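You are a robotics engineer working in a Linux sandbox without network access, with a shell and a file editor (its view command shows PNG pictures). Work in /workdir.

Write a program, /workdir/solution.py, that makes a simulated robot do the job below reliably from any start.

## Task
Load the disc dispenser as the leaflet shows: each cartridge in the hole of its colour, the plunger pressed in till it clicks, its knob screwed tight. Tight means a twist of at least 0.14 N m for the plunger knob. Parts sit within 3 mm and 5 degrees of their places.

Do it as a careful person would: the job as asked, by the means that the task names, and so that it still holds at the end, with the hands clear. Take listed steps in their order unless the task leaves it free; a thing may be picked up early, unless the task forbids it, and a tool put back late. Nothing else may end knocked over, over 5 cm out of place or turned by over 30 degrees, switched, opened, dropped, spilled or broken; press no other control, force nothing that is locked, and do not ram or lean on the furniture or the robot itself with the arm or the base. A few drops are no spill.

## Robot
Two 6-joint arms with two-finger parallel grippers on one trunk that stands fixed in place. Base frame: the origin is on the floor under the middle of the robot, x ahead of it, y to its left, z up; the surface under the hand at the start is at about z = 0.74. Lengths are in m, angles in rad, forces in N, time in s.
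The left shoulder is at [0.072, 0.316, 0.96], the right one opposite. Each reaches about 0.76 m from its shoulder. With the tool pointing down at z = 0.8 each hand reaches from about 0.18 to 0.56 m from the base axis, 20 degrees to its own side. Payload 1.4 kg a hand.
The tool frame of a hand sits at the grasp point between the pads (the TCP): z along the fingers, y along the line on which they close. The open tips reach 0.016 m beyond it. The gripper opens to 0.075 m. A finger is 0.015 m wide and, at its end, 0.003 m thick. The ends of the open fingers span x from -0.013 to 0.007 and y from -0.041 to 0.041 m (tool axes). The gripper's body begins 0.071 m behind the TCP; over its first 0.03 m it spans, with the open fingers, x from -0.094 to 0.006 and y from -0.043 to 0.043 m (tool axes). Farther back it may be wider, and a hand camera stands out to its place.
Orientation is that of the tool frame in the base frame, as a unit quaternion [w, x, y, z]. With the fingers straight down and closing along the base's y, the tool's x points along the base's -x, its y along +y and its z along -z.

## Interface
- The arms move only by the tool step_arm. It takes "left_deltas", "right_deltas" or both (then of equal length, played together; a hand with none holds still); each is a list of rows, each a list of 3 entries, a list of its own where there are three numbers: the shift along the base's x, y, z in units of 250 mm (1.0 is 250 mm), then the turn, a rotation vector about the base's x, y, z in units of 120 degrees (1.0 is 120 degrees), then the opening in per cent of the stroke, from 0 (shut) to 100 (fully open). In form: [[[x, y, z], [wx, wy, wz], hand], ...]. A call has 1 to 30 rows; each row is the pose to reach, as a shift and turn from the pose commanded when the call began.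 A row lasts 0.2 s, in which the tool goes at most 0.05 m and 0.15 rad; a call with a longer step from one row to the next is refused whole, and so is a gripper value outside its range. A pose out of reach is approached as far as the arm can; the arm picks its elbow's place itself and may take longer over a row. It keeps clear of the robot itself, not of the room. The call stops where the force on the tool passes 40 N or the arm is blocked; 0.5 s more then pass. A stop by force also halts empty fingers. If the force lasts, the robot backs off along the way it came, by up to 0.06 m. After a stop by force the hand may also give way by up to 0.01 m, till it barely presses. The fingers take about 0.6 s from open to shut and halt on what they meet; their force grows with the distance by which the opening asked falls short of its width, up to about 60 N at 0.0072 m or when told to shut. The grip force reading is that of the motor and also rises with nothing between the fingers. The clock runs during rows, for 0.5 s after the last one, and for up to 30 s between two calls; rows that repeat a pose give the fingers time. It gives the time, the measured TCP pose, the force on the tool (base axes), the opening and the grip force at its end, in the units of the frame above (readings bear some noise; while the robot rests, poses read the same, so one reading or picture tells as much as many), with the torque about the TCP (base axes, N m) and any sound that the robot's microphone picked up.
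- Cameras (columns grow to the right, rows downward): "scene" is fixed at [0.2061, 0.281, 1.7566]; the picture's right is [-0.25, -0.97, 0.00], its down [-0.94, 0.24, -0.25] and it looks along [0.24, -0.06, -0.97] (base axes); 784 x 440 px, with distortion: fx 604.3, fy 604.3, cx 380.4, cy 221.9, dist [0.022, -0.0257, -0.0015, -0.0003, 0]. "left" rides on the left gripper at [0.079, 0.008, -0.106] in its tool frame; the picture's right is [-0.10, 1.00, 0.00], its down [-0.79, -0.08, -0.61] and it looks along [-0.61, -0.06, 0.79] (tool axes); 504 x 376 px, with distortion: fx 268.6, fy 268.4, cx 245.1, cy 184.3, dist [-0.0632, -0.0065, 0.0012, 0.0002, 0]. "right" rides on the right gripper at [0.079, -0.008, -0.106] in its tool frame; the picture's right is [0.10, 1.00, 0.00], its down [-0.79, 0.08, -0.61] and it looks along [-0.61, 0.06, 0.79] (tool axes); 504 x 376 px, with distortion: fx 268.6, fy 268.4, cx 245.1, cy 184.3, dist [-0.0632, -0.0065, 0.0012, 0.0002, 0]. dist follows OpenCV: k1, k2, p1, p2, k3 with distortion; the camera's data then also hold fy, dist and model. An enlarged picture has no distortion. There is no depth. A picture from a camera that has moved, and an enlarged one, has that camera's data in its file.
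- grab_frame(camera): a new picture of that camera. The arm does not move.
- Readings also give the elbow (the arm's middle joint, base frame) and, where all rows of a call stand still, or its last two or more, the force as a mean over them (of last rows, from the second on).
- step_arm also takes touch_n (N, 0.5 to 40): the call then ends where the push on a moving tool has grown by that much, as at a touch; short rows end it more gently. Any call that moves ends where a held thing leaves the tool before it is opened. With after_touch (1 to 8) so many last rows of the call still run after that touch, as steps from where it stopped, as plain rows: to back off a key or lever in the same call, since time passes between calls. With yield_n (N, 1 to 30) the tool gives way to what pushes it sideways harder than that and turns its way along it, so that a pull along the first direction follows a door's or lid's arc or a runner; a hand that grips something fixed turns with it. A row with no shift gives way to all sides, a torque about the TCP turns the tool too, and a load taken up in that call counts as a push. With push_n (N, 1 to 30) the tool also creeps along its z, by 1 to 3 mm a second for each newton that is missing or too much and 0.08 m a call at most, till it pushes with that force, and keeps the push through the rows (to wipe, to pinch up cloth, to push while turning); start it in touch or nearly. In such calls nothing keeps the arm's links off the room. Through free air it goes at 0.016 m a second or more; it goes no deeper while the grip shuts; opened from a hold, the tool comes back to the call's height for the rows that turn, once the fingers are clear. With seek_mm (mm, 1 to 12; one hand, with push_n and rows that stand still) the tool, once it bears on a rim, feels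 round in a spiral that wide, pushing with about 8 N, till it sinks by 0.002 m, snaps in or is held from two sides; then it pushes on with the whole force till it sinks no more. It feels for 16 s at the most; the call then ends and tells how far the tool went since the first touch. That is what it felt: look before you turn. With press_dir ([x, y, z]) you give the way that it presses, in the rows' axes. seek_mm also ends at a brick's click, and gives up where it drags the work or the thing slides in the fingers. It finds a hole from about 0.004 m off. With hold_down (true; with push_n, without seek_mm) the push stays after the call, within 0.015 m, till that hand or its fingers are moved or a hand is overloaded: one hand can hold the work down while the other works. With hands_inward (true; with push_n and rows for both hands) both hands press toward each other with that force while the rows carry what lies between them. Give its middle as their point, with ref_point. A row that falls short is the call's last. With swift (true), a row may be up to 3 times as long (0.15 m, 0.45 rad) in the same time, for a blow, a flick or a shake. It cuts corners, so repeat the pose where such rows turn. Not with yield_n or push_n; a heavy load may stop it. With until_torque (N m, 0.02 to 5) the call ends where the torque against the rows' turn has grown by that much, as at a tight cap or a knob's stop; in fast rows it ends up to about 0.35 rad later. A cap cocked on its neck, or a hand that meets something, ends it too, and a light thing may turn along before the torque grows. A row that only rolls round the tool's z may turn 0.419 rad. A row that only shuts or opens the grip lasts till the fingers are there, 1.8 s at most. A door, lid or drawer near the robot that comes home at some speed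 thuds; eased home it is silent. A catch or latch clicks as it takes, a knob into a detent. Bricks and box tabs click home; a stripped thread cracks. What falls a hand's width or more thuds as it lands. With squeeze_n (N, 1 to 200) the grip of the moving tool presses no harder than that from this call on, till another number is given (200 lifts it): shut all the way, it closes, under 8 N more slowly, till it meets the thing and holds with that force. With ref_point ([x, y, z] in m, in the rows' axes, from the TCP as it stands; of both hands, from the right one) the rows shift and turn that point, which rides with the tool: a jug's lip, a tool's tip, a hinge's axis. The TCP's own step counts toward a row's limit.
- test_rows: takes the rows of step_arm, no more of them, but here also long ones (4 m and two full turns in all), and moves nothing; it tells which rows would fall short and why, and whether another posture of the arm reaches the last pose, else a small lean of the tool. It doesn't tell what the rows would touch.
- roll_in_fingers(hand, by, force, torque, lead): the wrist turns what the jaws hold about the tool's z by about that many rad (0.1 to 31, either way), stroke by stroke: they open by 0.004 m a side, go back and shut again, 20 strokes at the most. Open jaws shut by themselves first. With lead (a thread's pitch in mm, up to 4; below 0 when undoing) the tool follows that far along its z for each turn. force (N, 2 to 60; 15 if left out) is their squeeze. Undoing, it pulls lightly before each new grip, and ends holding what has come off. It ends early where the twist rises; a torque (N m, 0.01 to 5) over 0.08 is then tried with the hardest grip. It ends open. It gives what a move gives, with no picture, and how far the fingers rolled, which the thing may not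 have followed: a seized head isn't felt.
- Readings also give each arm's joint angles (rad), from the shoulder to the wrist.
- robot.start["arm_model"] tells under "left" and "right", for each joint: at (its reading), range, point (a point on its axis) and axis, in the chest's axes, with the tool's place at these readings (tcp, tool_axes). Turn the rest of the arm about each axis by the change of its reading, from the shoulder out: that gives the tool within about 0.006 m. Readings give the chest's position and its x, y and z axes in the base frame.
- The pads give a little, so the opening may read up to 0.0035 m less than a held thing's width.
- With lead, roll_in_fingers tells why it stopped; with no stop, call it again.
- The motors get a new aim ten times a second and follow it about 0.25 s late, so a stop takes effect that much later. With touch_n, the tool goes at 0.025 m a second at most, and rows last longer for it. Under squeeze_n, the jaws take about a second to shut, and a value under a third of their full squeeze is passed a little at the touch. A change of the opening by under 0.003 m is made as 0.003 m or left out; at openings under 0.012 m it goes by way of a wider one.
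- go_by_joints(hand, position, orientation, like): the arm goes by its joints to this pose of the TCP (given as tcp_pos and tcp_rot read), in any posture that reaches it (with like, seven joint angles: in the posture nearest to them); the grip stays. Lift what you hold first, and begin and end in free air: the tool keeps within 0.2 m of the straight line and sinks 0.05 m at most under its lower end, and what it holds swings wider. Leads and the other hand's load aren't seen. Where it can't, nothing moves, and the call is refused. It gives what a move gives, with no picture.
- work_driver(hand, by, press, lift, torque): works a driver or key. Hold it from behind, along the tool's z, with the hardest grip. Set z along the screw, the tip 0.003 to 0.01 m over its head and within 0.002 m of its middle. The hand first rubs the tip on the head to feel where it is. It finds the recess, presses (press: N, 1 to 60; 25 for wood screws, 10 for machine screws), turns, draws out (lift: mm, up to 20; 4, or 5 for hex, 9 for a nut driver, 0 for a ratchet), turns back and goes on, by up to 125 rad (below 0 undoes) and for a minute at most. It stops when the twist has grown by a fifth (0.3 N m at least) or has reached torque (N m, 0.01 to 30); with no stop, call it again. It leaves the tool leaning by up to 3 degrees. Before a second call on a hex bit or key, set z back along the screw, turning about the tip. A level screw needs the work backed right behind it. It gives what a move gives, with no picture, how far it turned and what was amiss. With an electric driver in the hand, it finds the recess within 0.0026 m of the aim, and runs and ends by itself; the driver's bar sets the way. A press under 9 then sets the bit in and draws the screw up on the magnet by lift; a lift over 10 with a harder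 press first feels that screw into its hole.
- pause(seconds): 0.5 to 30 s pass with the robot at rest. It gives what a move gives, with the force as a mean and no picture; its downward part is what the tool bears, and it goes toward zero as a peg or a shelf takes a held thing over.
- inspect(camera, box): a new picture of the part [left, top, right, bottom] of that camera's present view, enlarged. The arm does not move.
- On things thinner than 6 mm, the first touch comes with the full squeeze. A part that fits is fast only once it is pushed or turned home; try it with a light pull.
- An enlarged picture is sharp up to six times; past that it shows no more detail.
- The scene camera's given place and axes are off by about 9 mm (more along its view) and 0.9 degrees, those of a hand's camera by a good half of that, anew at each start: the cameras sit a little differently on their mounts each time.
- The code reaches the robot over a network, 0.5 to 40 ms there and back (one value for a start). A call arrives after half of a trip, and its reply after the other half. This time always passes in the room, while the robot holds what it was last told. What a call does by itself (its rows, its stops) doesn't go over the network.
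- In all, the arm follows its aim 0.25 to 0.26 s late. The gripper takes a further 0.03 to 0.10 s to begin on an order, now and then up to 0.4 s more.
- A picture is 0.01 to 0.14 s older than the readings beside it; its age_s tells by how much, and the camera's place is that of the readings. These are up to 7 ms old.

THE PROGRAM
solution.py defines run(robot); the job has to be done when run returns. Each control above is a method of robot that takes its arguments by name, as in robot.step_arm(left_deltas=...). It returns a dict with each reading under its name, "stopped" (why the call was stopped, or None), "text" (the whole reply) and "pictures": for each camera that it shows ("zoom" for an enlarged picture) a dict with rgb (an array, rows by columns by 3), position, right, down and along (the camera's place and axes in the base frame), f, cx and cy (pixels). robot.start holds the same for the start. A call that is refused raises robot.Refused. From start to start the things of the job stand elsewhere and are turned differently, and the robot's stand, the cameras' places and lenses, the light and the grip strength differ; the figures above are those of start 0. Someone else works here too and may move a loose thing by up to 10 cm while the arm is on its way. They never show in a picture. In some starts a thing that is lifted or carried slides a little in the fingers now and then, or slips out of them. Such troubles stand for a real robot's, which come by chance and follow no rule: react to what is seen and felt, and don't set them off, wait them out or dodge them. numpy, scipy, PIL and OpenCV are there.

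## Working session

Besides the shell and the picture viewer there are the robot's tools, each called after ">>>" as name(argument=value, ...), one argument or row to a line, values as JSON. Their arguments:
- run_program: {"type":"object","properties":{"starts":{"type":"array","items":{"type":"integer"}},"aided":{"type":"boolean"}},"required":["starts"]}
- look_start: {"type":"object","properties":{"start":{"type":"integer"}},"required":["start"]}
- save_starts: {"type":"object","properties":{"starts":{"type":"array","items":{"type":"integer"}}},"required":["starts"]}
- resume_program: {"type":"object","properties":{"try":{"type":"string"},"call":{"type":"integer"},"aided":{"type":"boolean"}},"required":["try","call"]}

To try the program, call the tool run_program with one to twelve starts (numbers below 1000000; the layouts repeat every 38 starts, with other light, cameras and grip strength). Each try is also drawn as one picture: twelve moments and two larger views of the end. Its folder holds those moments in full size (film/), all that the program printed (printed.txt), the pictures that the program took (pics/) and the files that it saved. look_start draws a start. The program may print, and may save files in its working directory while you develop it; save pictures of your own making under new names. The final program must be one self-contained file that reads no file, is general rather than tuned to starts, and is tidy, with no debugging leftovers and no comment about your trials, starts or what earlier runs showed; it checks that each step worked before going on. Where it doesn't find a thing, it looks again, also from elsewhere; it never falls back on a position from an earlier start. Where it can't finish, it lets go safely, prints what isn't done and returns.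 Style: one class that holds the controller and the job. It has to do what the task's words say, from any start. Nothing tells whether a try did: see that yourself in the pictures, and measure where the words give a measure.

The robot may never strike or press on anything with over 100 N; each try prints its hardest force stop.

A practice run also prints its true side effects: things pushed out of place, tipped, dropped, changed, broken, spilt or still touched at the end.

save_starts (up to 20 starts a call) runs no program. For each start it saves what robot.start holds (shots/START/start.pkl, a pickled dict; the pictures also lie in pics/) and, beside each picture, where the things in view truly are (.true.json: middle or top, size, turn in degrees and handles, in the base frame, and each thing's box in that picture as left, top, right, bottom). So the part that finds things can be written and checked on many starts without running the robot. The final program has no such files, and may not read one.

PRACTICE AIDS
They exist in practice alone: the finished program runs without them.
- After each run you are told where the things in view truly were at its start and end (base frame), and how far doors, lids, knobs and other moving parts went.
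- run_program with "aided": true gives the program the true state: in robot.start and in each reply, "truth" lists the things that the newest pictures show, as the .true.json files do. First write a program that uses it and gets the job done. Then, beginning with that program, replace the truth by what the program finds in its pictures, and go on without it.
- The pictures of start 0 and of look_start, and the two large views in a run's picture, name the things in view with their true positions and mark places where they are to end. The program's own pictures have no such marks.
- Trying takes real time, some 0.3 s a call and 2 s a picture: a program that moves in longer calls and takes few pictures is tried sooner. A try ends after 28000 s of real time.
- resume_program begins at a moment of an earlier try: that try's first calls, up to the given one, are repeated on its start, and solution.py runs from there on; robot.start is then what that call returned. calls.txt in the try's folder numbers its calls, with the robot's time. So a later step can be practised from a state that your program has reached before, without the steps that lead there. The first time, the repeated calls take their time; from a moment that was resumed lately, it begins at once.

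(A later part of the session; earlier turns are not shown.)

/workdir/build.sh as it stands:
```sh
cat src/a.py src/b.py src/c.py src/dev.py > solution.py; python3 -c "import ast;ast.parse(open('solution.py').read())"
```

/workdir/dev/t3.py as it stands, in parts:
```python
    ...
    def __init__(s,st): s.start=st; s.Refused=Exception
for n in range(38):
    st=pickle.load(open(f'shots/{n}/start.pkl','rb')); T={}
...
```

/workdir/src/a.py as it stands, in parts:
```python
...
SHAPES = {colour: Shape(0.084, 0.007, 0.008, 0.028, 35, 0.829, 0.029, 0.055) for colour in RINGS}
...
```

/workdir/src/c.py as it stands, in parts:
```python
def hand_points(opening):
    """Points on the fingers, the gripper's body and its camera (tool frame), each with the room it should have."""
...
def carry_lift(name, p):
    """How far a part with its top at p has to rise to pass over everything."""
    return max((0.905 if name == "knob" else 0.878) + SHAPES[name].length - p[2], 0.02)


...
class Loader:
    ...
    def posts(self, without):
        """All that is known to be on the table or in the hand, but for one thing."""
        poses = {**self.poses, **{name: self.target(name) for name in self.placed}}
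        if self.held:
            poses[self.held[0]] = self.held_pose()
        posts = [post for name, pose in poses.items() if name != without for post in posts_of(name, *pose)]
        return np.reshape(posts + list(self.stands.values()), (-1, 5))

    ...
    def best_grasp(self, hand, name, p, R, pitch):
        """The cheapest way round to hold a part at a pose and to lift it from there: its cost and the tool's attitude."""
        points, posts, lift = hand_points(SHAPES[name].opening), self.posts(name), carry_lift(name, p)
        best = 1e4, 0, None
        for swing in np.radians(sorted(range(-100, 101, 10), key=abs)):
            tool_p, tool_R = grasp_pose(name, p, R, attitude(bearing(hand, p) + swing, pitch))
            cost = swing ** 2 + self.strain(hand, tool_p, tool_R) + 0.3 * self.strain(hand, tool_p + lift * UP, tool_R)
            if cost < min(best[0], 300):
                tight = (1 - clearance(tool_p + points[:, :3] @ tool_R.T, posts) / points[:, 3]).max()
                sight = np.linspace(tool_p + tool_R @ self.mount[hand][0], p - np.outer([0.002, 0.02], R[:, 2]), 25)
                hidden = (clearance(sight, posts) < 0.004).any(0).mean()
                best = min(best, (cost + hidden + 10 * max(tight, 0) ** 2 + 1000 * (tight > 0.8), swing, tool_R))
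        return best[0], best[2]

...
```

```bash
            if not self.see_part(name, shifts=shifts):
                return False
            miss = grasp_pose(name, *self.poses[name], tool_R)[0] - self.tool()[0]
            if np.linalg.norm(miss) < 0.0025:
                break
        self.grip(0, SHAPES[name].squeeze)
        self.take_hold(name)
        self.say('  gripped', (miss * 1000).round(1), self.width())
        return True

    def approach(self, name, tool_R):
        """Hold the open hand just over a part; False if the part isn't seen there."""
        self.rise()
        self.opening[self.hand] = SHAPES[name].opening
        above = np.r_[grasp_pose(name, *self.poses[name], tool_R)[0][:2], CLEAR]
        self.move(backed_off(above, tool_R, self.poses[name][0]), tool_R)
        if not self.see_part(name, 0.025):
            return False
        p = grasp_pose(name, *self.poses[name], tool_R)[0] + 0.028 * UP
        if np.linalg.norm((p - self.tool()[0])[:2]) > 0.02:
            self.move(np.r_[p[:2], max(p[2], 0.91)], tool_R)
        self.move(p, tool_R, pace=0.02)
        return self.see_part(name) or self.see_part(name, 0.015)

    def fetch(self, name):
        """Take a part from wherever it is and lift it clear."""
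        if name not in self.poses:
            self.search([name])
        cost, hand, pitch, tool_R = self.plan(name, self.poses[name])
        self.say(name, 'plan', round(cost, 1), hand, round(np.degrees(pitch)))
        if cost >= 1000:
            raise RuntimeError(f"the {name} part is out of reach")
        self.use(hand)
        if not (self.approach(name, tool_R) and self.close_in(name, tool_R)):
            raise RuntimeError(f"the {name} part is not where it was")
        self.see_held()
        p, lift = self.tool()[0], carry_lift(name, self.poses[name][0])
        self.move(p + min(lift, 0.045) * UP, pace=0.012)
        self.see_held()
        self.rise(p[2] + lift)
        self.see_held()
        self.say('  lifted', self.lean())

    def bring(self):
        """Carry the held part over its place; False if the arm can't reach there with the part as it is held."""
        name = self.held[0]
        for _ in range(4):
            p, R = self.target(name)
            cost, tool_R = self.best_grasp(self.hand, name, p, R, self.held_pitch())
            if cost >= 100:
                return False
            above = p + carry_lift(name, p) * UP - tool_R @ self.held[1]
            self.move(backed_off(above, tool_R, self.poses["body"][0]), tool_R)
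            self.see_held()
            if not self.see_body(0.03):
                self.find_body()
            if np.linalg.norm(self.target(name)[0] - p) < 0.025:
                break
        self.present(carry_lift(name, p) - 0.005)
        self.say('  over', self.lean())
        return True

    def set_down(self):
        """Stand the held part on a free spot of the table from which it can be taken to its place."""
        name, ways = self.held[0], []
        posts, here = self.posts(name), self.held_pose()[0]
        for x, y in product(np.arange(0.32, 0.53, 0.05), np.arange(-0.3, 0.31, 0.05)):
            p = np.array([x, y, TABLE + SHAPES[name].length])
            room = clearance(np.array([x, y, TABLE + 0.2]) - 0.19 * UP, posts + [0, 0, 0, -1, 1]) if False else \
                (np.linalg.norm(posts[:, :2] - p[:2], axis=1) - posts[:, 2]).min()
            if room > 0.06:
                cost, tool_R = self.best_grasp(self.hand, name, p, np.eye(3), self.held_pitch())
                far = max(np.linalg.norm(p - shoulder(hand)) for hand in self.calibrated)
                ways.append((cost + 20 * far - 20 * min(room, 0.12), p, tool_R))
        cost, p, tool_R = min(ways, key=lambda way: way[0])
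        self.say('  set down at', p, round(cost, 1))
        if cost >= 300:
            raise RuntimeError(f"there is no spot to put the {name} part down")
        self.move(p + carry_lift(name, p) * UP - tool_R @ self.held[1], tool_R)
        for height, pace in [(0.03, 0.02), (0.01, 0.01), (-0.004, 0.004)]:
            self.see_held()
            self.present(height, (p, np.eye(3)), pace=pace, learn=height > 0)
        self.press(0)
        self.let_go()
        self.stands.pop(name, None)
        self.rise(pace=0.015)

    def present(self, height, place=None, **options):
        """Hold the part upright, that far above its place."""
        (p, R), (tool_p, tool_R) = self.held_pose(), self.tool()
        goal_p, goal_R = place or self.target(self.held[0])
        axis = np.cross(R[:, 2], goal_R[:, 2])
        swing = turn(axis * np.arccos(min(R[:, 2] @ goal_R[:, 2], 1)) / (np.linalg.norm(axis) + 1e-9))
        return self.move(goal_p + height * goal_R[:, 2] + swing @ (tool_p - p), swing @ tool_R, **options)

    def mouth_error(self, sure=True):
        """From the held part's lower end to the mouth of its hole, as a fresh look shows it."""
        name, shape = self.held[0], SHAPES[self.held[0]]
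        if not (self.see_held() & self.see_body()) and sure:
            raise RuntimeError(f"the {name} part and its place are not both in sight")
        (p, R), (goal_p, goal_R) = self.held_pose(), self.target(name)
        return goal_p + (shape.mouth - shape.length) * goal_R[:, 2] - p + shape.length * R[:, 2]

    def tip_jacobian(self):
        p, R = self.held_pose()
        return jacobian(self.hand, self.motors(self.hand) + self.offset[self.hand], p - R[:, 2] * SHAPES[self.held[0]].length)[:3]

    def line_up(self):
        """Trim the wrist till sinking the shoulder alone would take the part's end through the mouth; its error then."""
        for trims in range(10):
            error, J = self.mouth_error(), self.tip_jacobian()
            change = np.linalg.solve(J[:, [1, 3, 4]], error)
            trim = J[:, 3:5] @ change[1:]
            self.say('    trim', trims, (error * 1000).round(1), (trim * 1000).round(1), self.lean())
            if np.linalg.norm(trim[:2]) < 0.001 + 0.0001 * max(trims - 4, 0):
                return error
            if min(-error[2], trim[2] - error[2]) < 0.0025 or -error[2] > 0.016:
                self.present(SHAPES[self.held[0]].mouth + 0.008, pace=0.006)
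            else:
                self.nudge(np.r_[0, 0, 0, change[1:], 0])
        return None

    def enter(self):
        """Bring the held part's lower end into its hole, or onto the stud."""
        name, mouth = self.held[0], SHAPES[self.held[0]].mouth
        for _ in range(4):
            self.present(mouth + 0.017, pace=0.015)
            self.mouth_error()
            self.present(mouth + 0.007, pace=0.006)
            error = self.line_up()
            for _ in range(0 if error is None else 3):
                self.nudge(np.r_[0, (error[2] - 0.008) / self.tip_jacobian()[2, 1], 0, 0, 0, 0], learn=False)
                error = self.mouth_error()
                self.say('  dived', (error * 1000).round(1), self.lean())
                if np.linalg.norm(error[:2]) > 0.0035:
                    break
                if error[2] > (0.003 if name == "knob" else 0.0045):
                    return
            self.move(self.tool()[0] + 0.012 * UP, pace=0.006)
        raise RuntimeError(f"the {name} part did not go in")

    def sink(self, height, enough):
        """Lower the part in its hole, and see that it followed."""
        for _ in range(3):
            self.present(height, pace=0.007, learn=False)
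            gap = SHAPES[self.held[0]].mouth - self.mouth_error(sure=False)[2]
            self.say('  sunk', round(gap * 1000, 1), self.lean())
            if gap < enough:
                return
        raise RuntimeError(f"the {self.held[0]} part sticks in its hole")

    def let_go(self):
        name = self.held[0]
        self.poses[name], self.held = self.held_pose(), None
        self.grip(2 * SHAPES[name].radius + 0.011)

    def seat_cartridge(self):
        self.sink(0.025, 0.033)
        self.sink(-0.003, 0.003)
        self.let_go()

    def seat_plunger(self):
        self.heard = ""
        self.sink(0.027, 0.034)
        self.sink(0.008, 0.014)
        for force in range(6, 34, 3):
            if "snap" in self.heard or "click" in self.heard:
                break
            self.press(force)
        self.say('  pressed', force, self.heard)
        self.press(force - 3)
        self.press(0)
        self.let_go()

    def height_in_place(self, name, expected):
        """See, from another side if need be, how far above its place a part sits."""
        self.rise(self.tool()[0][2] + 0.035, pace=0.015)
        for swing in (0, 0.8, -0.8, None):
            height = self.see_height(name, expected)
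            if height is not None:
                return height
            if swing is not None and self.view(self.poses["body"][0], swing) and not self.see_body(0.03):
                self.find_body()
        raise RuntimeError(f"the {name} part is not seen in its place")

    def install(self, name):
        """One attempt at getting a part into its place; the knob goes as far as onto the stud."""
        if not self.held:
            self.fetch(name)
        if not self.bring():
            self.set_down()
            return
        self.enter()
        {"plunger": self.seat_plunger, "knob": self.let_go}.get(name, self.seat_cartridge)()
        height = self.height_in_place(name, 0.005 if name == "knob" else 0)
        self.say('  placed', round(height * 1000, 1))
        if height < (0.008 if name == "knob" else 0.0025):
            self.placed.append(name)

    def recover(self, name):
        """After a mishap, lift the hand clear and, if the part isn't in it, look for the part anew."""
        if self.held:
            self.rise(self.tool()[0][2] + carry_lift(name, self.held_pose()[0]), pace=0.015)
            if self.width() > 0.005 and self.see_held():
                return
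        self.held = None
        self.grip(max(self.opening[self.hand], SHAPES[name].opening))
        self.search([other for other in ORDER if other not in self.placed and (other == name or {other, name} <= set(RINGS))])

    # Screwing the knob

    def stroke_plan(self):
        """The hand, its attitude at the start of a stroke, and the stroke's angle."""
        centre, ways = self.target("knob")[0], []
        for hand, pitch in product(self.calibrated, np.radians(np.arange(15, 66, 5))):
            yaws = bearing(hand, centre) + np.arange(-1.3, 1.31, 0.05)
            free = [yaw for yaw in yaws if self.strain(hand, *grasp_pose("knob", centre, np.eye(3), attitude(yaw, pitch))) < 3]
            if free:
                ways.append((2 * pitch ** 2 - np.ptp(free) + 0.3 * (hand != self.hand), hand, attitude(max(free), pitch), np.ptp(free)))
        if not ways:
            raise RuntimeError("the knob is out of reach")
        return min(ways, key=lambda way: way[0])[1:]

    def turn_knob(self, angle, push, step):
        """Turn the held knob clockwise, pressing it down; whether it ran freely and by how much the body turned along."""
        before = self.poses["body"][1]
        free = self.swivel(self.held_pose()[0], -angle, angle / (2 * np.pi) * LEAD, step, push=push, until_torque=0.2)
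        self.see_body()
        return free, -rotvec(self.poses["body"][1] @ before.T)[2]

    def screw_knob(self):
        hand, tool_R, angle = self.stroke_plan()
        self.say('strokes', hand, round(angle, 2), np.degrees(np.arccos(-tool_R[2, 2])).round())
        self.use(hand)
        if not self.approach("knob", tool_R):
            raise RuntimeError("the knob is not on the stud")
        height = 0.005
        for stroke in range(60):
            height = self.see_height("knob", height)
            if height is None or not self.close_in("knob", tool_R, (0.7, 0.7, 0.7)):
                raise RuntimeError("the knob is not on the stud")
            self.see_body()
            self.press(6)
            pieces = 1 if height > 0.002 else int(angle / 0.35) + 1
            for piece in range(pieces):
                free, dragged = self.turn_knob(angle / pieces, 6, 0.1)
                self.say('  stroke', stroke, piece, 'height %.1f' % (height * 1000), free, 'dragged %.1f' % np.degrees(dragged), self.state[self.hand + "_moment"], 'call', self.robot.n)
                if dragged > 0.04 or not free:
                    break
            self.press(0)
            self.let_go()
            if height < 0.002 and dragged > 0.04:
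                return
            self.swivel(self.target("knob")[0], rotvec(tool_R @ self.tool()[1].T)[2])

    # The whole job

    def prepare(self):
        for hand in SIDE:
            self.use(hand)
        self.park()
        self.find_body()
        for hand in sorted(SIDE, key=lambda hand: hand != self.hand):
            self.use(hand)
            self.calibrate()
        if not self.calibrated:
            raise RuntimeError("the dispenser body was not seen well enough")
        self.search(ORDER)

    def load(self):
        try:
            self.prepare()
            for name in ORDER:
                for _ in range(8):
                    try:
                        self.install(name)
                    except RuntimeError as mishap:
                        self.say('  MISHAP', mishap, 'call', self.robot.n)
                        self.recover(name)
                    if name in self.placed:
                        break
                else:
                    raise RuntimeError(f"the {name} part could not be put in place")
            self.screw_knob()
            self.say('  final', self.height_in_place("knob", 0))
        except RuntimeError as trouble:
            print("Not done:", ", ".join(name for name in ORDER if name not in self.placed), "-", trouble)
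            self.say('FAILED', trouble)
        self.park()
E
python3 - <<'E'
c=open('/workdir/src/c.py').read()
c=c.replace("""            room = clearance(np.array([x, y, TABLE + 0.2]) - 0.19 * UP, posts + [0, 0, 0, -1, 1]) if False else \\
                (np.linalg.norm(posts[:, :2] - p[:2], axis=1) - posts[:, 2]).min()
""","""            room = (np.linalg.norm(posts[:, :2] - p[:2], axis=1) - posts[:, 2]).min()
""").replace("posts, here = self.posts(name), self.held_pose()[0]","posts = self.posts(name)")
open('/workdir/src/c.py','w').write(c)
a=open('/workdir/src/a.py').read()
a=a.replace("from collections import namedtuple\n","from collections import namedtuple\nfrom itertools import chain, product\n").replace("CLEAR = 0.94\n","CLEAR = 0.94\nLEAD = 0.00125\n")
open('/workdir/src/a.py','w').write(a)
d=open('/workdir/src/dev.py').read()
d=d.replace("and 'times' not in k}","and 'times' not in k and not k.startswith(('stops so far', 'stopped in'))}").replace("        if q < .35: self.say('    low #%d %s %.2f' % (self.count - 1, name, q))\n","")
open('/workdir/src/dev.py','w').write(d)
t=open('/workdir/dev/t3.py').read()
t=t.replace(".028,.775]",".028,.74,.777]").replace("x=Loader(Fake(st))","x=Loader(Fake(st)); x.calibrated=list(SIDE)").replace("x.plan(name)","x.plan(name,x.poses[name])")
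t=t[:t.index("    rooms=[]")]+"""    h,R,a=x.stroke_plan()
    print(n,*out,h,round(a,1),np.degrees(np.arccos(-R[2,2])).round(),x.poses['knob'][0][:2],x.poses['body'][0][:2])
"""
open('/workdir/dev/t3.py','w').write(t)
E
sh build.sh && time python3 dev/t3.py
```

```text
0 l25:0    l25:0    l20:0    l25:0    l25:0    l25:0    l40:1    r40:2    left 2.6 15.0 [ 0.602 -0.109] [0.419 0.122]
1 l55:2    l45:1    l45:1    r50:3    r60:3    r45:1    r40:1    r35:1    right 1.6 40.0 [ 0.561 -0.188] [ 0.567 -0.06 ]
2 l30:0    l25:0    l25:0    l25:0    l30:0    l30:0    r30:1    r25:1    left 2.5 25.0 [ 0.52  -0.341] [0.453 0.01 ]
3 l25:0    l30:0    l30:0    l25:0    l25:0    l25:0    r30:1    r20:1    right 2.5 15.0 [ 0.429 -0.221] [ 0.436 -0.008]
4 l35:0    l30:0    l30:0    l25:0    l30:0    l30:1    r45:1    r25:1    right 2.6 20.0 [ 0.54  -0.188] [ 0.448 -0.018]
5 l25:0    l25:0    l25:0    l25:0    l25:0    l25:0    l40:1    r25:1    left 2.6 15.0 [ 0.483 -0.244] [0.421 0.041]
6 l35:0    l35:0    l30:0    l25:0    l25:0    l35:0    r40:1    r20:1    right 2.6 15.0 [ 0.446 -0.173] [ 0.45  -0.039]
7 l35:0    l30:0    l25:0    l25:0    l25:0    l30:0    r40:1    r35:1    left 2.3 25.0 [ 0.496 -0.272] [0.484 0.044]
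8 l40:1    l50:2    r55:2    r50:2    l50:2    l45:1    r35:1    r30:1    right 1.9 35.0 [ 0.316 -0.124] [ 0.539 -0.075]
9 l25:0    l35:0    l35:1    l35:0    l30:0    l25:0    r30:1    l35:1    right 2.6 15.0 [0.559 0.081] [ 0.406 -0.077]
10 l35:0    l30:0    l35:0    l30:0    l40:1    l30:0    r25:1    r20:1    right 2.6 15.0 [ 0.433 -0.291] [ 0.377 -0.081]
11 l25:0    l25:0    l25:0    l25:0    l25:0    l25:0    l50:2    r35:1    left 2.6 15.0 [ 0.592 -0.122] [0.439 0.047]
12 l45:1    l40:1    l30:0    l30:0    l35:0    l40:1    r35:1    r30:1001 right 1.8 35.0 [0.637 0.086] [ 0.511 -0.01 ]
13 l40:1    l40:1    l35:0    l30:0    l30:0    l35:0    r30:1    r40:2    right 2.6 15.0 [ 0.567 -0.046] [ 0.419 -0.104]
14 r30:1    r35:0    r35:0    r30:0    r40:1    r25:0    r25:0    l45:6    right 2.6 15.0 [0.579 0.015] [ 0.49  -0.118]
15 l30:0    l25:0    l25:0    l35:0    l35:1    l35:1    l35:0    r45:6    left 2.1 35.0 [ 0.434 -0.211] [0.542 0.101]
16 l35:0    l35:0    l25:0    l25:0    l30:0    l35:1    l30:0    l45:2    left 2.2 35.0 [ 0.478 -0.151] [0.554 0.155]
17 l30:0    l35:1    l40:2    l45:1    l40:1    l35:0    r40:1    r30:1    right 2.5 25.0 [ 0.582 -0.31 ] [ 0.485 -0.061]
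18 l25:0    l30:0    l35:0    l40:1    l40:1    l30:0    l50:1    l30:1001 left 2.0 35.0 [ 0.685 -0.105] [0.548 0.102]
19 l30:0    l30:0    l35:0    l40:1    l35:0    l30:0    l35:0    r30:1    right 2.0 35.0 [ 0.483 -0.334] [0.49  0.001]
20 r25:1    r30:0    r25:0    r30:0    r35:0    r35:1    r30:0    r25:1    right 2.2 30.0 [ 0.528 -0.222] [ 0.565 -0.348]
21 l25:0    l25:0    l25:0    l25:0    l25:0    l20:0    r25:1    r20:1    right 2.6 15.0 [ 0.348 -0.275] [0.384 0.031]
22 l35:0    l30:0    l35:1    l35:0    l30:0    l30:0    r30:1    r35:1    right 2.6 15.0 [ 0.588 -0.137] [ 0.422 -0.075]
23 l35:0    l30:0    l35:1    r35:1    l45:1    r30:1    r25:0    r40:3    right 2.6 15.0 [ 0.547 -0.059] [ 0.427 -0.118]
24 l30:0    l25:0    l25:0    l30:0    l35:0    l35:1    r40:1    r35:1    left 2.2 35.0 [ 0.608 -0.263] [0.505 0.04 ]
25 l30:0    l35:1    l35:0    l30:0    l25:0    l25:0    r50:2    l35:2    left 2.2 35.0 [ 0.492 -0.055] [0.533 0.098]
26 l45:1    l50:2    r55:3    r50:1    l45:1    l40:1    r35:1    r30:1    right 1.9 35.0 [ 0.358 -0.127] [ 0.537 -0.065]
27 l45:1    r35:1    r35:1    r30:0    l35:1    l40:1    r35:1    r35:1    right 1.7 35.0 [ 0.595 -0.314] [ 0.523 -0.02 ]
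28 l40:1    l30:0    l35:0    l40:2    l45:1    l40:1    r30:1    r35:1    right 2.6 15.0 [ 0.598 -0.148] [ 0.408 -0.127]
29 l40:1    l45:1    l50:2    l60:4    l55:2    l55:3    l50:1    r40:2    right 1.4 45.0 [ 0.451 -0.281] [ 0.577 -0.018]
30 l40:1    l45:2    l40:1    l35:0    l30:0    l35:0    l40:1    r50:10   left 1.7 40.0 [ 0.605 -0.277] [0.574 0.092]
31 l25:0    l30:0    l30:0    l30:0    l35:0    l25:0    r50:2    l45:2    left 2.6 25.0 [0.627 0.101] [ 0.423 -0.019]
32 l40:1    l30:0    l40:1    l30:0    l35:0    l30:0    r25:1    r20:1    right 2.5 15.0 [ 0.447 -0.334] [0.388 0.045]
33 l30:0    l30:0    l25:0    l25:0    l25:0    l25:0    r25:1    r35:1    right 2.6 20.0 [ 0.612 -0.255] [0.431 0.005]
34 l25:0    l25:0    l25:0    l20:0    l25:0    l25:0    r25:1    r30:1    right 2.6 15.0 [ 0.527 -0.057] [ 0.358 -0.014]
35 l30:0    l25:0    l25:0    l30:0    l35:0    l35:1    r35:1    r20:1    right 2.6 15.0 [ 0.441 -0.178] [ 0.43  -0.062]
36 l30:0    l30:0    l35:0    l45:1    l40:1    l30:0    r30:1    r25:1    right 2.4 35.0 [ 0.373 -0.041] [ 0.483 -0.023]
37 l35:0    l25:0    l30:0    l30:0    l35:1    l35:1    r40:1    r25:1    right 2.3 30.0 [ 0.465 -0.302] [ 0.476 -0.02 ]
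real	0m43.485s
user	0m43.333s
sys	0m0.163s
```

```bash
cd /workdir && python3 - <<'E'
c=open('src/c.py').read()
c=c.replace("""        points, posts, lift = hand_points(SHAPES[name].opening), self.posts(name), carry_lift(name, p)
""","""        points, posts = hand_points(SHAPES[name].opening), self.posts(name)
        lift = min(carry_lift(name, p), 0.04 if name == "knob" else 1)
""")
open('src/c.py','w').write(c)
E
sh build.sh && sed 's/for n in range(38)/for n in (12,14,15,16,18,30)/' dev/t3.py > /tmp/t3.py && python3 /tmp/t3.py
```

```text
12 l45:1    l40:1    l30:0    l30:0    l35:0    l40:1    r35:1    l40:3    left 1.6 35.0 [0.637 0.086] [ 0.511 -0.01 ]
14 r30:1    r35:0    r35:0    r30:0    r40:1    r25:0    r25:0    l45:3    right 2.6 15.0 [0.579 0.015] [ 0.49  -0.118]
15 l30:0    l25:0    l25:0    l35:0    l35:1    l35:1    l35:0    l45:3    left 2.1 35.0 [ 0.434 -0.211] [0.542 0.101]
16 l35:0    l35:0    l25:0    l25:0    l30:0    l35:1    l30:0    l40:1    left 2.2 35.0 [ 0.478 -0.151] [0.554 0.155]
18 l25:0    l30:0    l35:0    l40:1    l40:1    l30:0    l50:1    r50:8    left 2.0 35.0 [ 0.685 -0.105] [0.548 0.102]
30 l40:1    l45:2    l40:1    l35:0    l30:0    l35:0    l40:1    r50:10   left 1.7 40.0 [ 0.605 -0.277] [0.574 0.092]
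```

>>> run_program(
  starts=[0,1,2,4,12,18,29,33],
)

```text
start 0: the program ran to its end; ended at 415 s after 431 calls; force stops 0; side effects: none; picture: runs/020_start0/film.png
truly, at the start (base frame, m): dispenser body middle [0.419, 0.122, 0.782], turned 61.0 degrees; disc cartridge middle [0.522, 0.318, 0.787], turned -100.0 degrees; disc cartridge middle [0.486, 0.371, 0.787], turned -100.0 degrees; disc cartridge middle [0.514, 0.274, 0.787], turned -100.0 degrees; disc cartridge middle [0.47, 0.282, 0.787], turned -100.0 degrees; disc cartridge middle [0.53, 0.363, 0.787], turned -100.0 degrees; disc cartridge middle [0.478, 0.327, 0.787], turned -100.0 degrees; dispenser plunger middle [0.506, -0.041, 0.803], turned -74.0 degrees; plunger knob middle [0.602, -0.109, 0.755], turned -24.0 degrees; plunger block middle [0.506, -0.041, 0.76], turned -74.0 degrees; cartridge block middle [0.5, 0.322, 0.757], turned -100.0 degrees
truly, at the end (base frame, m): dispenser body middle [0.419, 0.122, 0.782], turned 60.0 degrees; disc cartridge middle [0.522, 0.318, 0.787], turned -100.0 degrees; disc cartridge middle [0.486, 0.371, 0.787], turned -100.0 degrees; disc cartridge middle [0.39, 0.105, 0.812], turned -156.0 degrees; disc cartridge middle [0.47, 0.282, 0.787], turned -100.0 degrees; disc cartridge middle [0.53, 0.363, 0.787], turned -100.0 degrees; disc cartridge middle [0.478, 0.327, 0.787], turned -100.0 degrees; dispenser plunger middle [0.506, -0.041, 0.803], turned -74.0 degrees; plunger knob middle [0.602, -0.109, 0.755], turned -24.0 degrees; cartridge block middle [0.5, 0.322, 0.757], turned -100.0 degrees; rotor bucket middle [0.315, -0.79, 0.773], turned -90.0 degrees; rotor bucket middle [0.395, -0.79, 0.773], turned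 -90.0 degrees
Not done: green, yellow, red, purple, orange, blue, plunger, knob - the green part was not found

start 1: the program ran to its end; ended at 1047 s after 933 calls; force stops 0; side effects: none; picture: runs/020_start1/film.png
truly, at the start (base frame, m): dispenser body middle [0.567, -0.06, 0.782], turned 105.0 degrees; disc cartridge middle [0.521, 0.157, 0.787], turned -62.0 degrees; disc cartridge middle [0.46, 0.176, 0.787], turned -62.0 degrees; disc cartridge middle [0.542, 0.118, 0.787], turned -62.0 degrees; disc cartridge middle [0.503, 0.097, 0.787], turned -62.0 degrees; disc cartridge middle [0.5, 0.197, 0.787], turned -62.0 degrees; disc cartridge middle [0.481, 0.136, 0.787], turned -62.0 degrees; dispenser plunger middle [0.48, -0.231, 0.803], turned -62.0 degrees; plunger knob middle [0.561, -0.188, 0.755], turned 33.0 degrees; plunger block middle [0.48, -0.231, 0.76], turned -62.0 degrees
truly, at the end (base frame, m): dispenser body middle [0.559, -0.062, 0.782], turned 79.0 degrees; disc cartridge middle [0.549, -0.031, 0.812], turned -108.0 degrees; disc cartridge middle [0.528, -0.056, 0.812], turned -111.0 degrees; disc cartridge middle [0.538, -0.087, 0.812], turned -114.0 degrees; disc cartridge middle [0.57, -0.093, 0.812], turned -93.0 degrees; disc cartridge middle [0.592, -0.069, 0.812], turned -79.0 degrees; disc cartridge middle [0.581, -0.037, 0.812], turned -112.0 degrees; dispenser plunger middle [0.559, -0.062, 0.833], turned -72.0 degrees; plunger knob middle [0.559, -0.062, 0.895], turned 30.0 degrees; plunger block middle [0.48, -0.231, 0.76], turned -62.0 degrees

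start 2: the program ran to its end; ended at 1012 s after 921 calls; force stops 0; side effects: none; picture: runs/020_start2/film.png
truly, at the start (base frame, m): dispenser body middle [0.453, 0.01, 0.782], turned 117.0 degrees; disc cartridge middle [0.531, 0.251, 0.787], turned -80.0 degrees; disc cartridge middle [0.479, 0.288, 0.787], turned -80.0 degrees; disc cartridge middle [0.538, 0.207, 0.787], turned -80.0 degrees; disc cartridge middle [0.494, 0.199, 0.787], turned -80.0 degrees; disc cartridge middle [0.523, 0.295, 0.787], turned -80.0 degrees; disc cartridge middle [0.486, 0.243, 0.787], turned -80.0 degrees; dispenser plunger middle [0.455, -0.159, 0.803], turned -111.0 degrees; plunger knob middle [0.52, -0.341, 0.755], turned 140.0 degrees; plunger block middle [0.455, -0.159, 0.76], turned -111.0 degrees; cartridge block middle [0.509, 0.247, 0.757], turned -80.0 degrees
truly, at the end (base frame, m): dispenser body middle [0.453, 0.011, 0.782], turned 112.0 degrees; disc cartridge middle [0.427, 0.032, 0.812], turned -107.0 degrees; disc cartridge middle [0.423, -0.002, 0.812], turned -124.0 degrees; disc cartridge middle [0.449, -0.022, 0.812], turned -115.0 degrees; disc cartridge middle [0.48, -0.01, 0.812], turned -160.0 degrees; disc cartridge middle [0.484, 0.023, 0.812], turned -138.0 degrees; disc cartridge middle [0.458, 0.044, 0.812], turned -132.0 degrees; dispenser plunger middle [0.453, 0.011, 0.833], turned -98.0 degrees; plunger knob middle [0.453, 0.011, 0.895], turned 180.0 degrees; cartridge block middle [0.509, 0.247, 0.757], turned -80.0 degrees; plunger block middle [0.455, -0.159, 0.76], turned -111.0 degrees

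start 4: the program ran to its end; ended at 1054 s after 997 calls; force stops 0; side effects: none; picture: runs/020_start4/film.png
truly, at the start (base frame, m): dispenser body middle [0.448, -0.018, 0.782], turned 135.0 degrees; disc cartridge middle [0.561, 0.154, 0.787], turned -99.0 degrees; disc cartridge middle [0.524, 0.205, 0.787], turned -99.0 degrees; disc cartridge middle [0.555, 0.11, 0.787], turned -99.0 degrees; disc cartridge middle [0.51, 0.116, 0.787], turned -99.0 degrees; disc cartridge middle [0.568, 0.199, 0.787], turned -99.0 degrees; disc cartridge middle [0.517, 0.161, 0.787], turned -99.0 degrees; dispenser plunger middle [0.626, -0.203, 0.803], turned -128.0 degrees; plunger knob middle [0.54, -0.188, 0.755], turned 69.0 degrees
truly, at the end (base frame, m): dispenser body middle [0.445, -0.019, 0.782], turned 124.0 degrees; disc cartridge middle [0.415, -0.005, 0.812], turned -137.0 degrees; disc cartridge middle [0.418, -0.038, 0.812], turned -144.0 degrees; disc cartridge middle [0.448, -0.052, 0.812], turned -132.0 degrees; disc cartridge middle [0.475, -0.034, 0.812], turned -128.0 degrees; disc cartridge middle [0.473, -0.001, 0.812], turned -137.0 degrees; disc cartridge middle [0.444, 0.014, 0.812], turned -132.0 degrees; dispenser plunger middle [0.445, -0.019, 0.833], turned -114.0 degrees; plunger knob middle [0.445, -0.019, 0.895], turned 65.0 degrees

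start 12: the program ran to its end; ended at 752 s after 709 calls; force stops 0; side effects: none; picture: runs/020_start12/film.png
truly, at the start (base frame, m): dispenser body middle [0.511, -0.01, 0.782], turned 164.0 degrees; disc cartridge middle [0.474, 0.168, 0.787], turned -117.0 degrees; disc cartridge middle [0.453, 0.228, 0.787], turned -117.0 degrees; disc cartridge middle [0.453, 0.128, 0.787], turned -117.0 degrees; disc cartridge middle [0.413, 0.148, 0.787], turned -117.0 degrees; disc cartridge middle [0.494, 0.208, 0.787], turned -117.0 degrees; disc cartridge middle [0.433, 0.188, 0.787], turned -117.0 degrees; dispenser plunger middle [0.58, -0.182, 0.803], turned -72.0 degrees; plunger knob middle [0.637, 0.086, 0.755], turned -65.0 degrees; cartridge block middle [0.453, 0.178, 0.757], turned -117.0 degrees; plunger block middle [0.58, -0.182, 0.76], turned -72.0 degrees
truly, at the end (base frame, m): dispenser body middle [0.511, -0.01, 0.782], turned 164.0 degrees; disc cartridge middle [0.479, -0.018, 0.812], turned -146.0 degrees; disc cartridge middle [0.502, -0.042, 0.812], turned -135.0 degrees; disc cartridge middle [0.534, -0.034, 0.812], turned -110.0 degrees; disc cartridge middle [0.543, -0.003, 0.812], turned -116.0 degrees; disc cartridge middle [0.521, 0.021, 0.812], turned -127.0 degrees; disc cartridge middle [0.488, 0.013, 0.812], turned -135.0 degrees; dispenser plunger middle [0.511, -0.01, 0.833], turned -53.0 degrees; plunger knob middle [0.511, -0.01, 0.897], turned -46.0 degrees; cartridge block middle [0.454, 0.178, 0.757], turned -117.0 degrees
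Not done:  - the knob is not on the stud

start 18: the program ran to its end; ended at 1618 s after 1333 calls; force stops 0; side effects: none; picture: runs/020_start18/film.png
truly, at the start (base frame, m): dispenser body middle [0.548, 0.102, 0.782], turned 33.0 degrees; disc cartridge middle [0.519, 0.333, 0.787], turned -95.0 degrees; disc cartridge middle [0.478, 0.382, 0.787], turned -95.0 degrees; disc cartridge middle [0.515, 0.288, 0.787], turned -95.0 degrees; disc cartridge middle [0.47, 0.292, 0.787], turned -95.0 degrees; disc cartridge middle [0.523, 0.378, 0.787], turned -95.0 degrees; disc cartridge middle [0.474, 0.337, 0.787], turned -95.0 degrees; dispenser plunger middle [0.567, -0.036, 0.803], turned -70.0 degrees; plunger knob middle [0.685, -0.105, 0.755], turned 84.0 degrees; cartridge block middle [0.496, 0.335, 0.757], turned -95.0 degrees
truly, at the end (base frame, m): dispenser body middle [0.549, 0.102, 0.782], turned 32.0 degrees; disc cartridge middle [0.564, 0.131, 0.812], turned -134.0 degrees; disc cartridge middle [0.531, 0.13, 0.812], turned -128.0 degrees; disc cartridge middle [0.516, 0.101, 0.812], turned -98.0 degrees; disc cartridge middle [0.534, 0.073, 0.812], turned -121.0 degrees; disc cartridge middle [0.566, 0.074, 0.812], turned -136.0 degrees; disc cartridge middle [0.582, 0.103, 0.812], turned -138.0 degrees; dispenser plunger middle [0.549, 0.101, 0.834], turned -64.0 degrees; plunger knob middle [0.549, 0.101, 0.896], turned 133.0 degrees; cartridge block middle [0.496, 0.335, 0.757], turned -95.0 degrees; rotor bucket middle [0.365, -0.79, 0.773], turned -90.0 degrees
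Not done:  - the knob is not on the stud

start 29: the program ran to its end; ended at 807 s after 785 calls; force stops 0; side effects: none; picture: runs/020_start29/film.png
truly, at the start (base frame, m): dispenser body middle [0.577, -0.018, 0.782], turned 16.0 degrees; disc cartridge middle [0.585, 0.241, 0.787], turned -105.0 degrees; disc cartridge middle [0.553, 0.296, 0.787], turned -105.0 degrees; disc cartridge middle [0.574, 0.197, 0.787], turned -105.0 degrees; disc cartridge middle [0.53, 0.209, 0.787], turned -105.0 degrees; disc cartridge middle [0.597, 0.284, 0.787], turned -105.0 degrees; disc cartridge middle [0.542, 0.252, 0.787], turned -105.0 degrees; dispenser plunger middle [0.456, -0.128, 0.803], turned -86.0 degrees; plunger knob middle [0.451, -0.281, 0.755], turned -56.0 degrees; plunger block middle [0.456, -0.128, 0.76], turned -86.0 degrees; cartridge block middle [0.564, 0.246, 0.757], turned -105.0 degrees
truly, at the end (base frame, m): dispenser body middle [0.577, -0.018, 0.782], turned 16.0 degrees; disc cartridge middle [0.6, 0.006, 0.812], turned -108.0 degrees; disc cartridge middle [0.568, 0.014, 0.812], turned -134.0 degrees; disc cartridge middle [0.546, -0.01, 0.812], turned -107.0 degrees; disc cartridge middle [0.554, -0.042, 0.812], turned -152.0 degrees; disc cartridge middle [0.587, -0.05, 0.812], turned -128.0 degrees; disc cartridge middle [0.609, -0.026, 0.812], turned -90.0 degrees; dispenser plunger middle [0.577, -0.018, 0.833], turned -85.0 degrees; plunger knob middle [0.577, -0.018, 0.898], turned -79.0 degrees; cartridge block middle [0.564, 0.246, 0.757], turned -105.0 degrees
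Not done:  - the knob is not on the stud

start 33: the program ran to its end; ended at 1008 s after 897 calls; force stops 0; side effects: none; picture: runs/020_start33/film.png
truly, at the start (base frame, m): dispenser body middle [0.431, 0.005, 0.782], turned -162.0 degrees; disc cartridge middle [0.482, 0.187, 0.787], turned -98.0 degrees; disc cartridge middle [0.443, 0.237, 0.787], turned -98.0 degrees; disc cartridge middle [0.476, 0.142, 0.787], turned -98.0 degrees; disc cartridge middle [0.431, 0.148, 0.787], turned -98.0 degrees; disc cartridge middle [0.488, 0.231, 0.787], turned -98.0 degrees; disc cartridge middle [0.437, 0.192, 0.787], turned -98.0 degrees; dispenser plunger middle [0.432, -0.171, 0.803], turned -70.0 degrees; plunger knob middle [0.612, -0.255, 0.755], turned -44.0 degrees; plunger block middle [0.432, -0.171, 0.76], turned -70.0 degrees; cartridge block middle [0.46, 0.189, 0.757], turned -98.0 degrees
truly, at the end (base frame, m): dispenser body middle [0.43, 0.0, 0.782], turned -172.0 degrees; disc cartridge middle [0.403, -0.02, 0.812], turned -135.0 degrees; disc cartridge middle [0.435, -0.033, 0.812], turned -140.0 degrees; disc cartridge middle [0.461, -0.013, 0.812], turned -126.0 degrees; disc cartridge middle [0.457, 0.02, 0.812], turned -121.0 degrees; disc cartridge middle [0.426, 0.033, 0.812], turned -135.0 degrees; disc cartridge middle [0.399, 0.013, 0.812], turned -133.0 degrees; dispenser plunger middle [0.43, 0.0, 0.833], turned -59.0 degrees; plunger knob middle [0.43, 0.0, 0.895], turned -19.0 degrees; plunger block middle [0.432, -0.171, 0.76], turned -70.0 degrees; cartridge block middle [0.46, 0.189, 0.757], turned -98.0 degrees
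```

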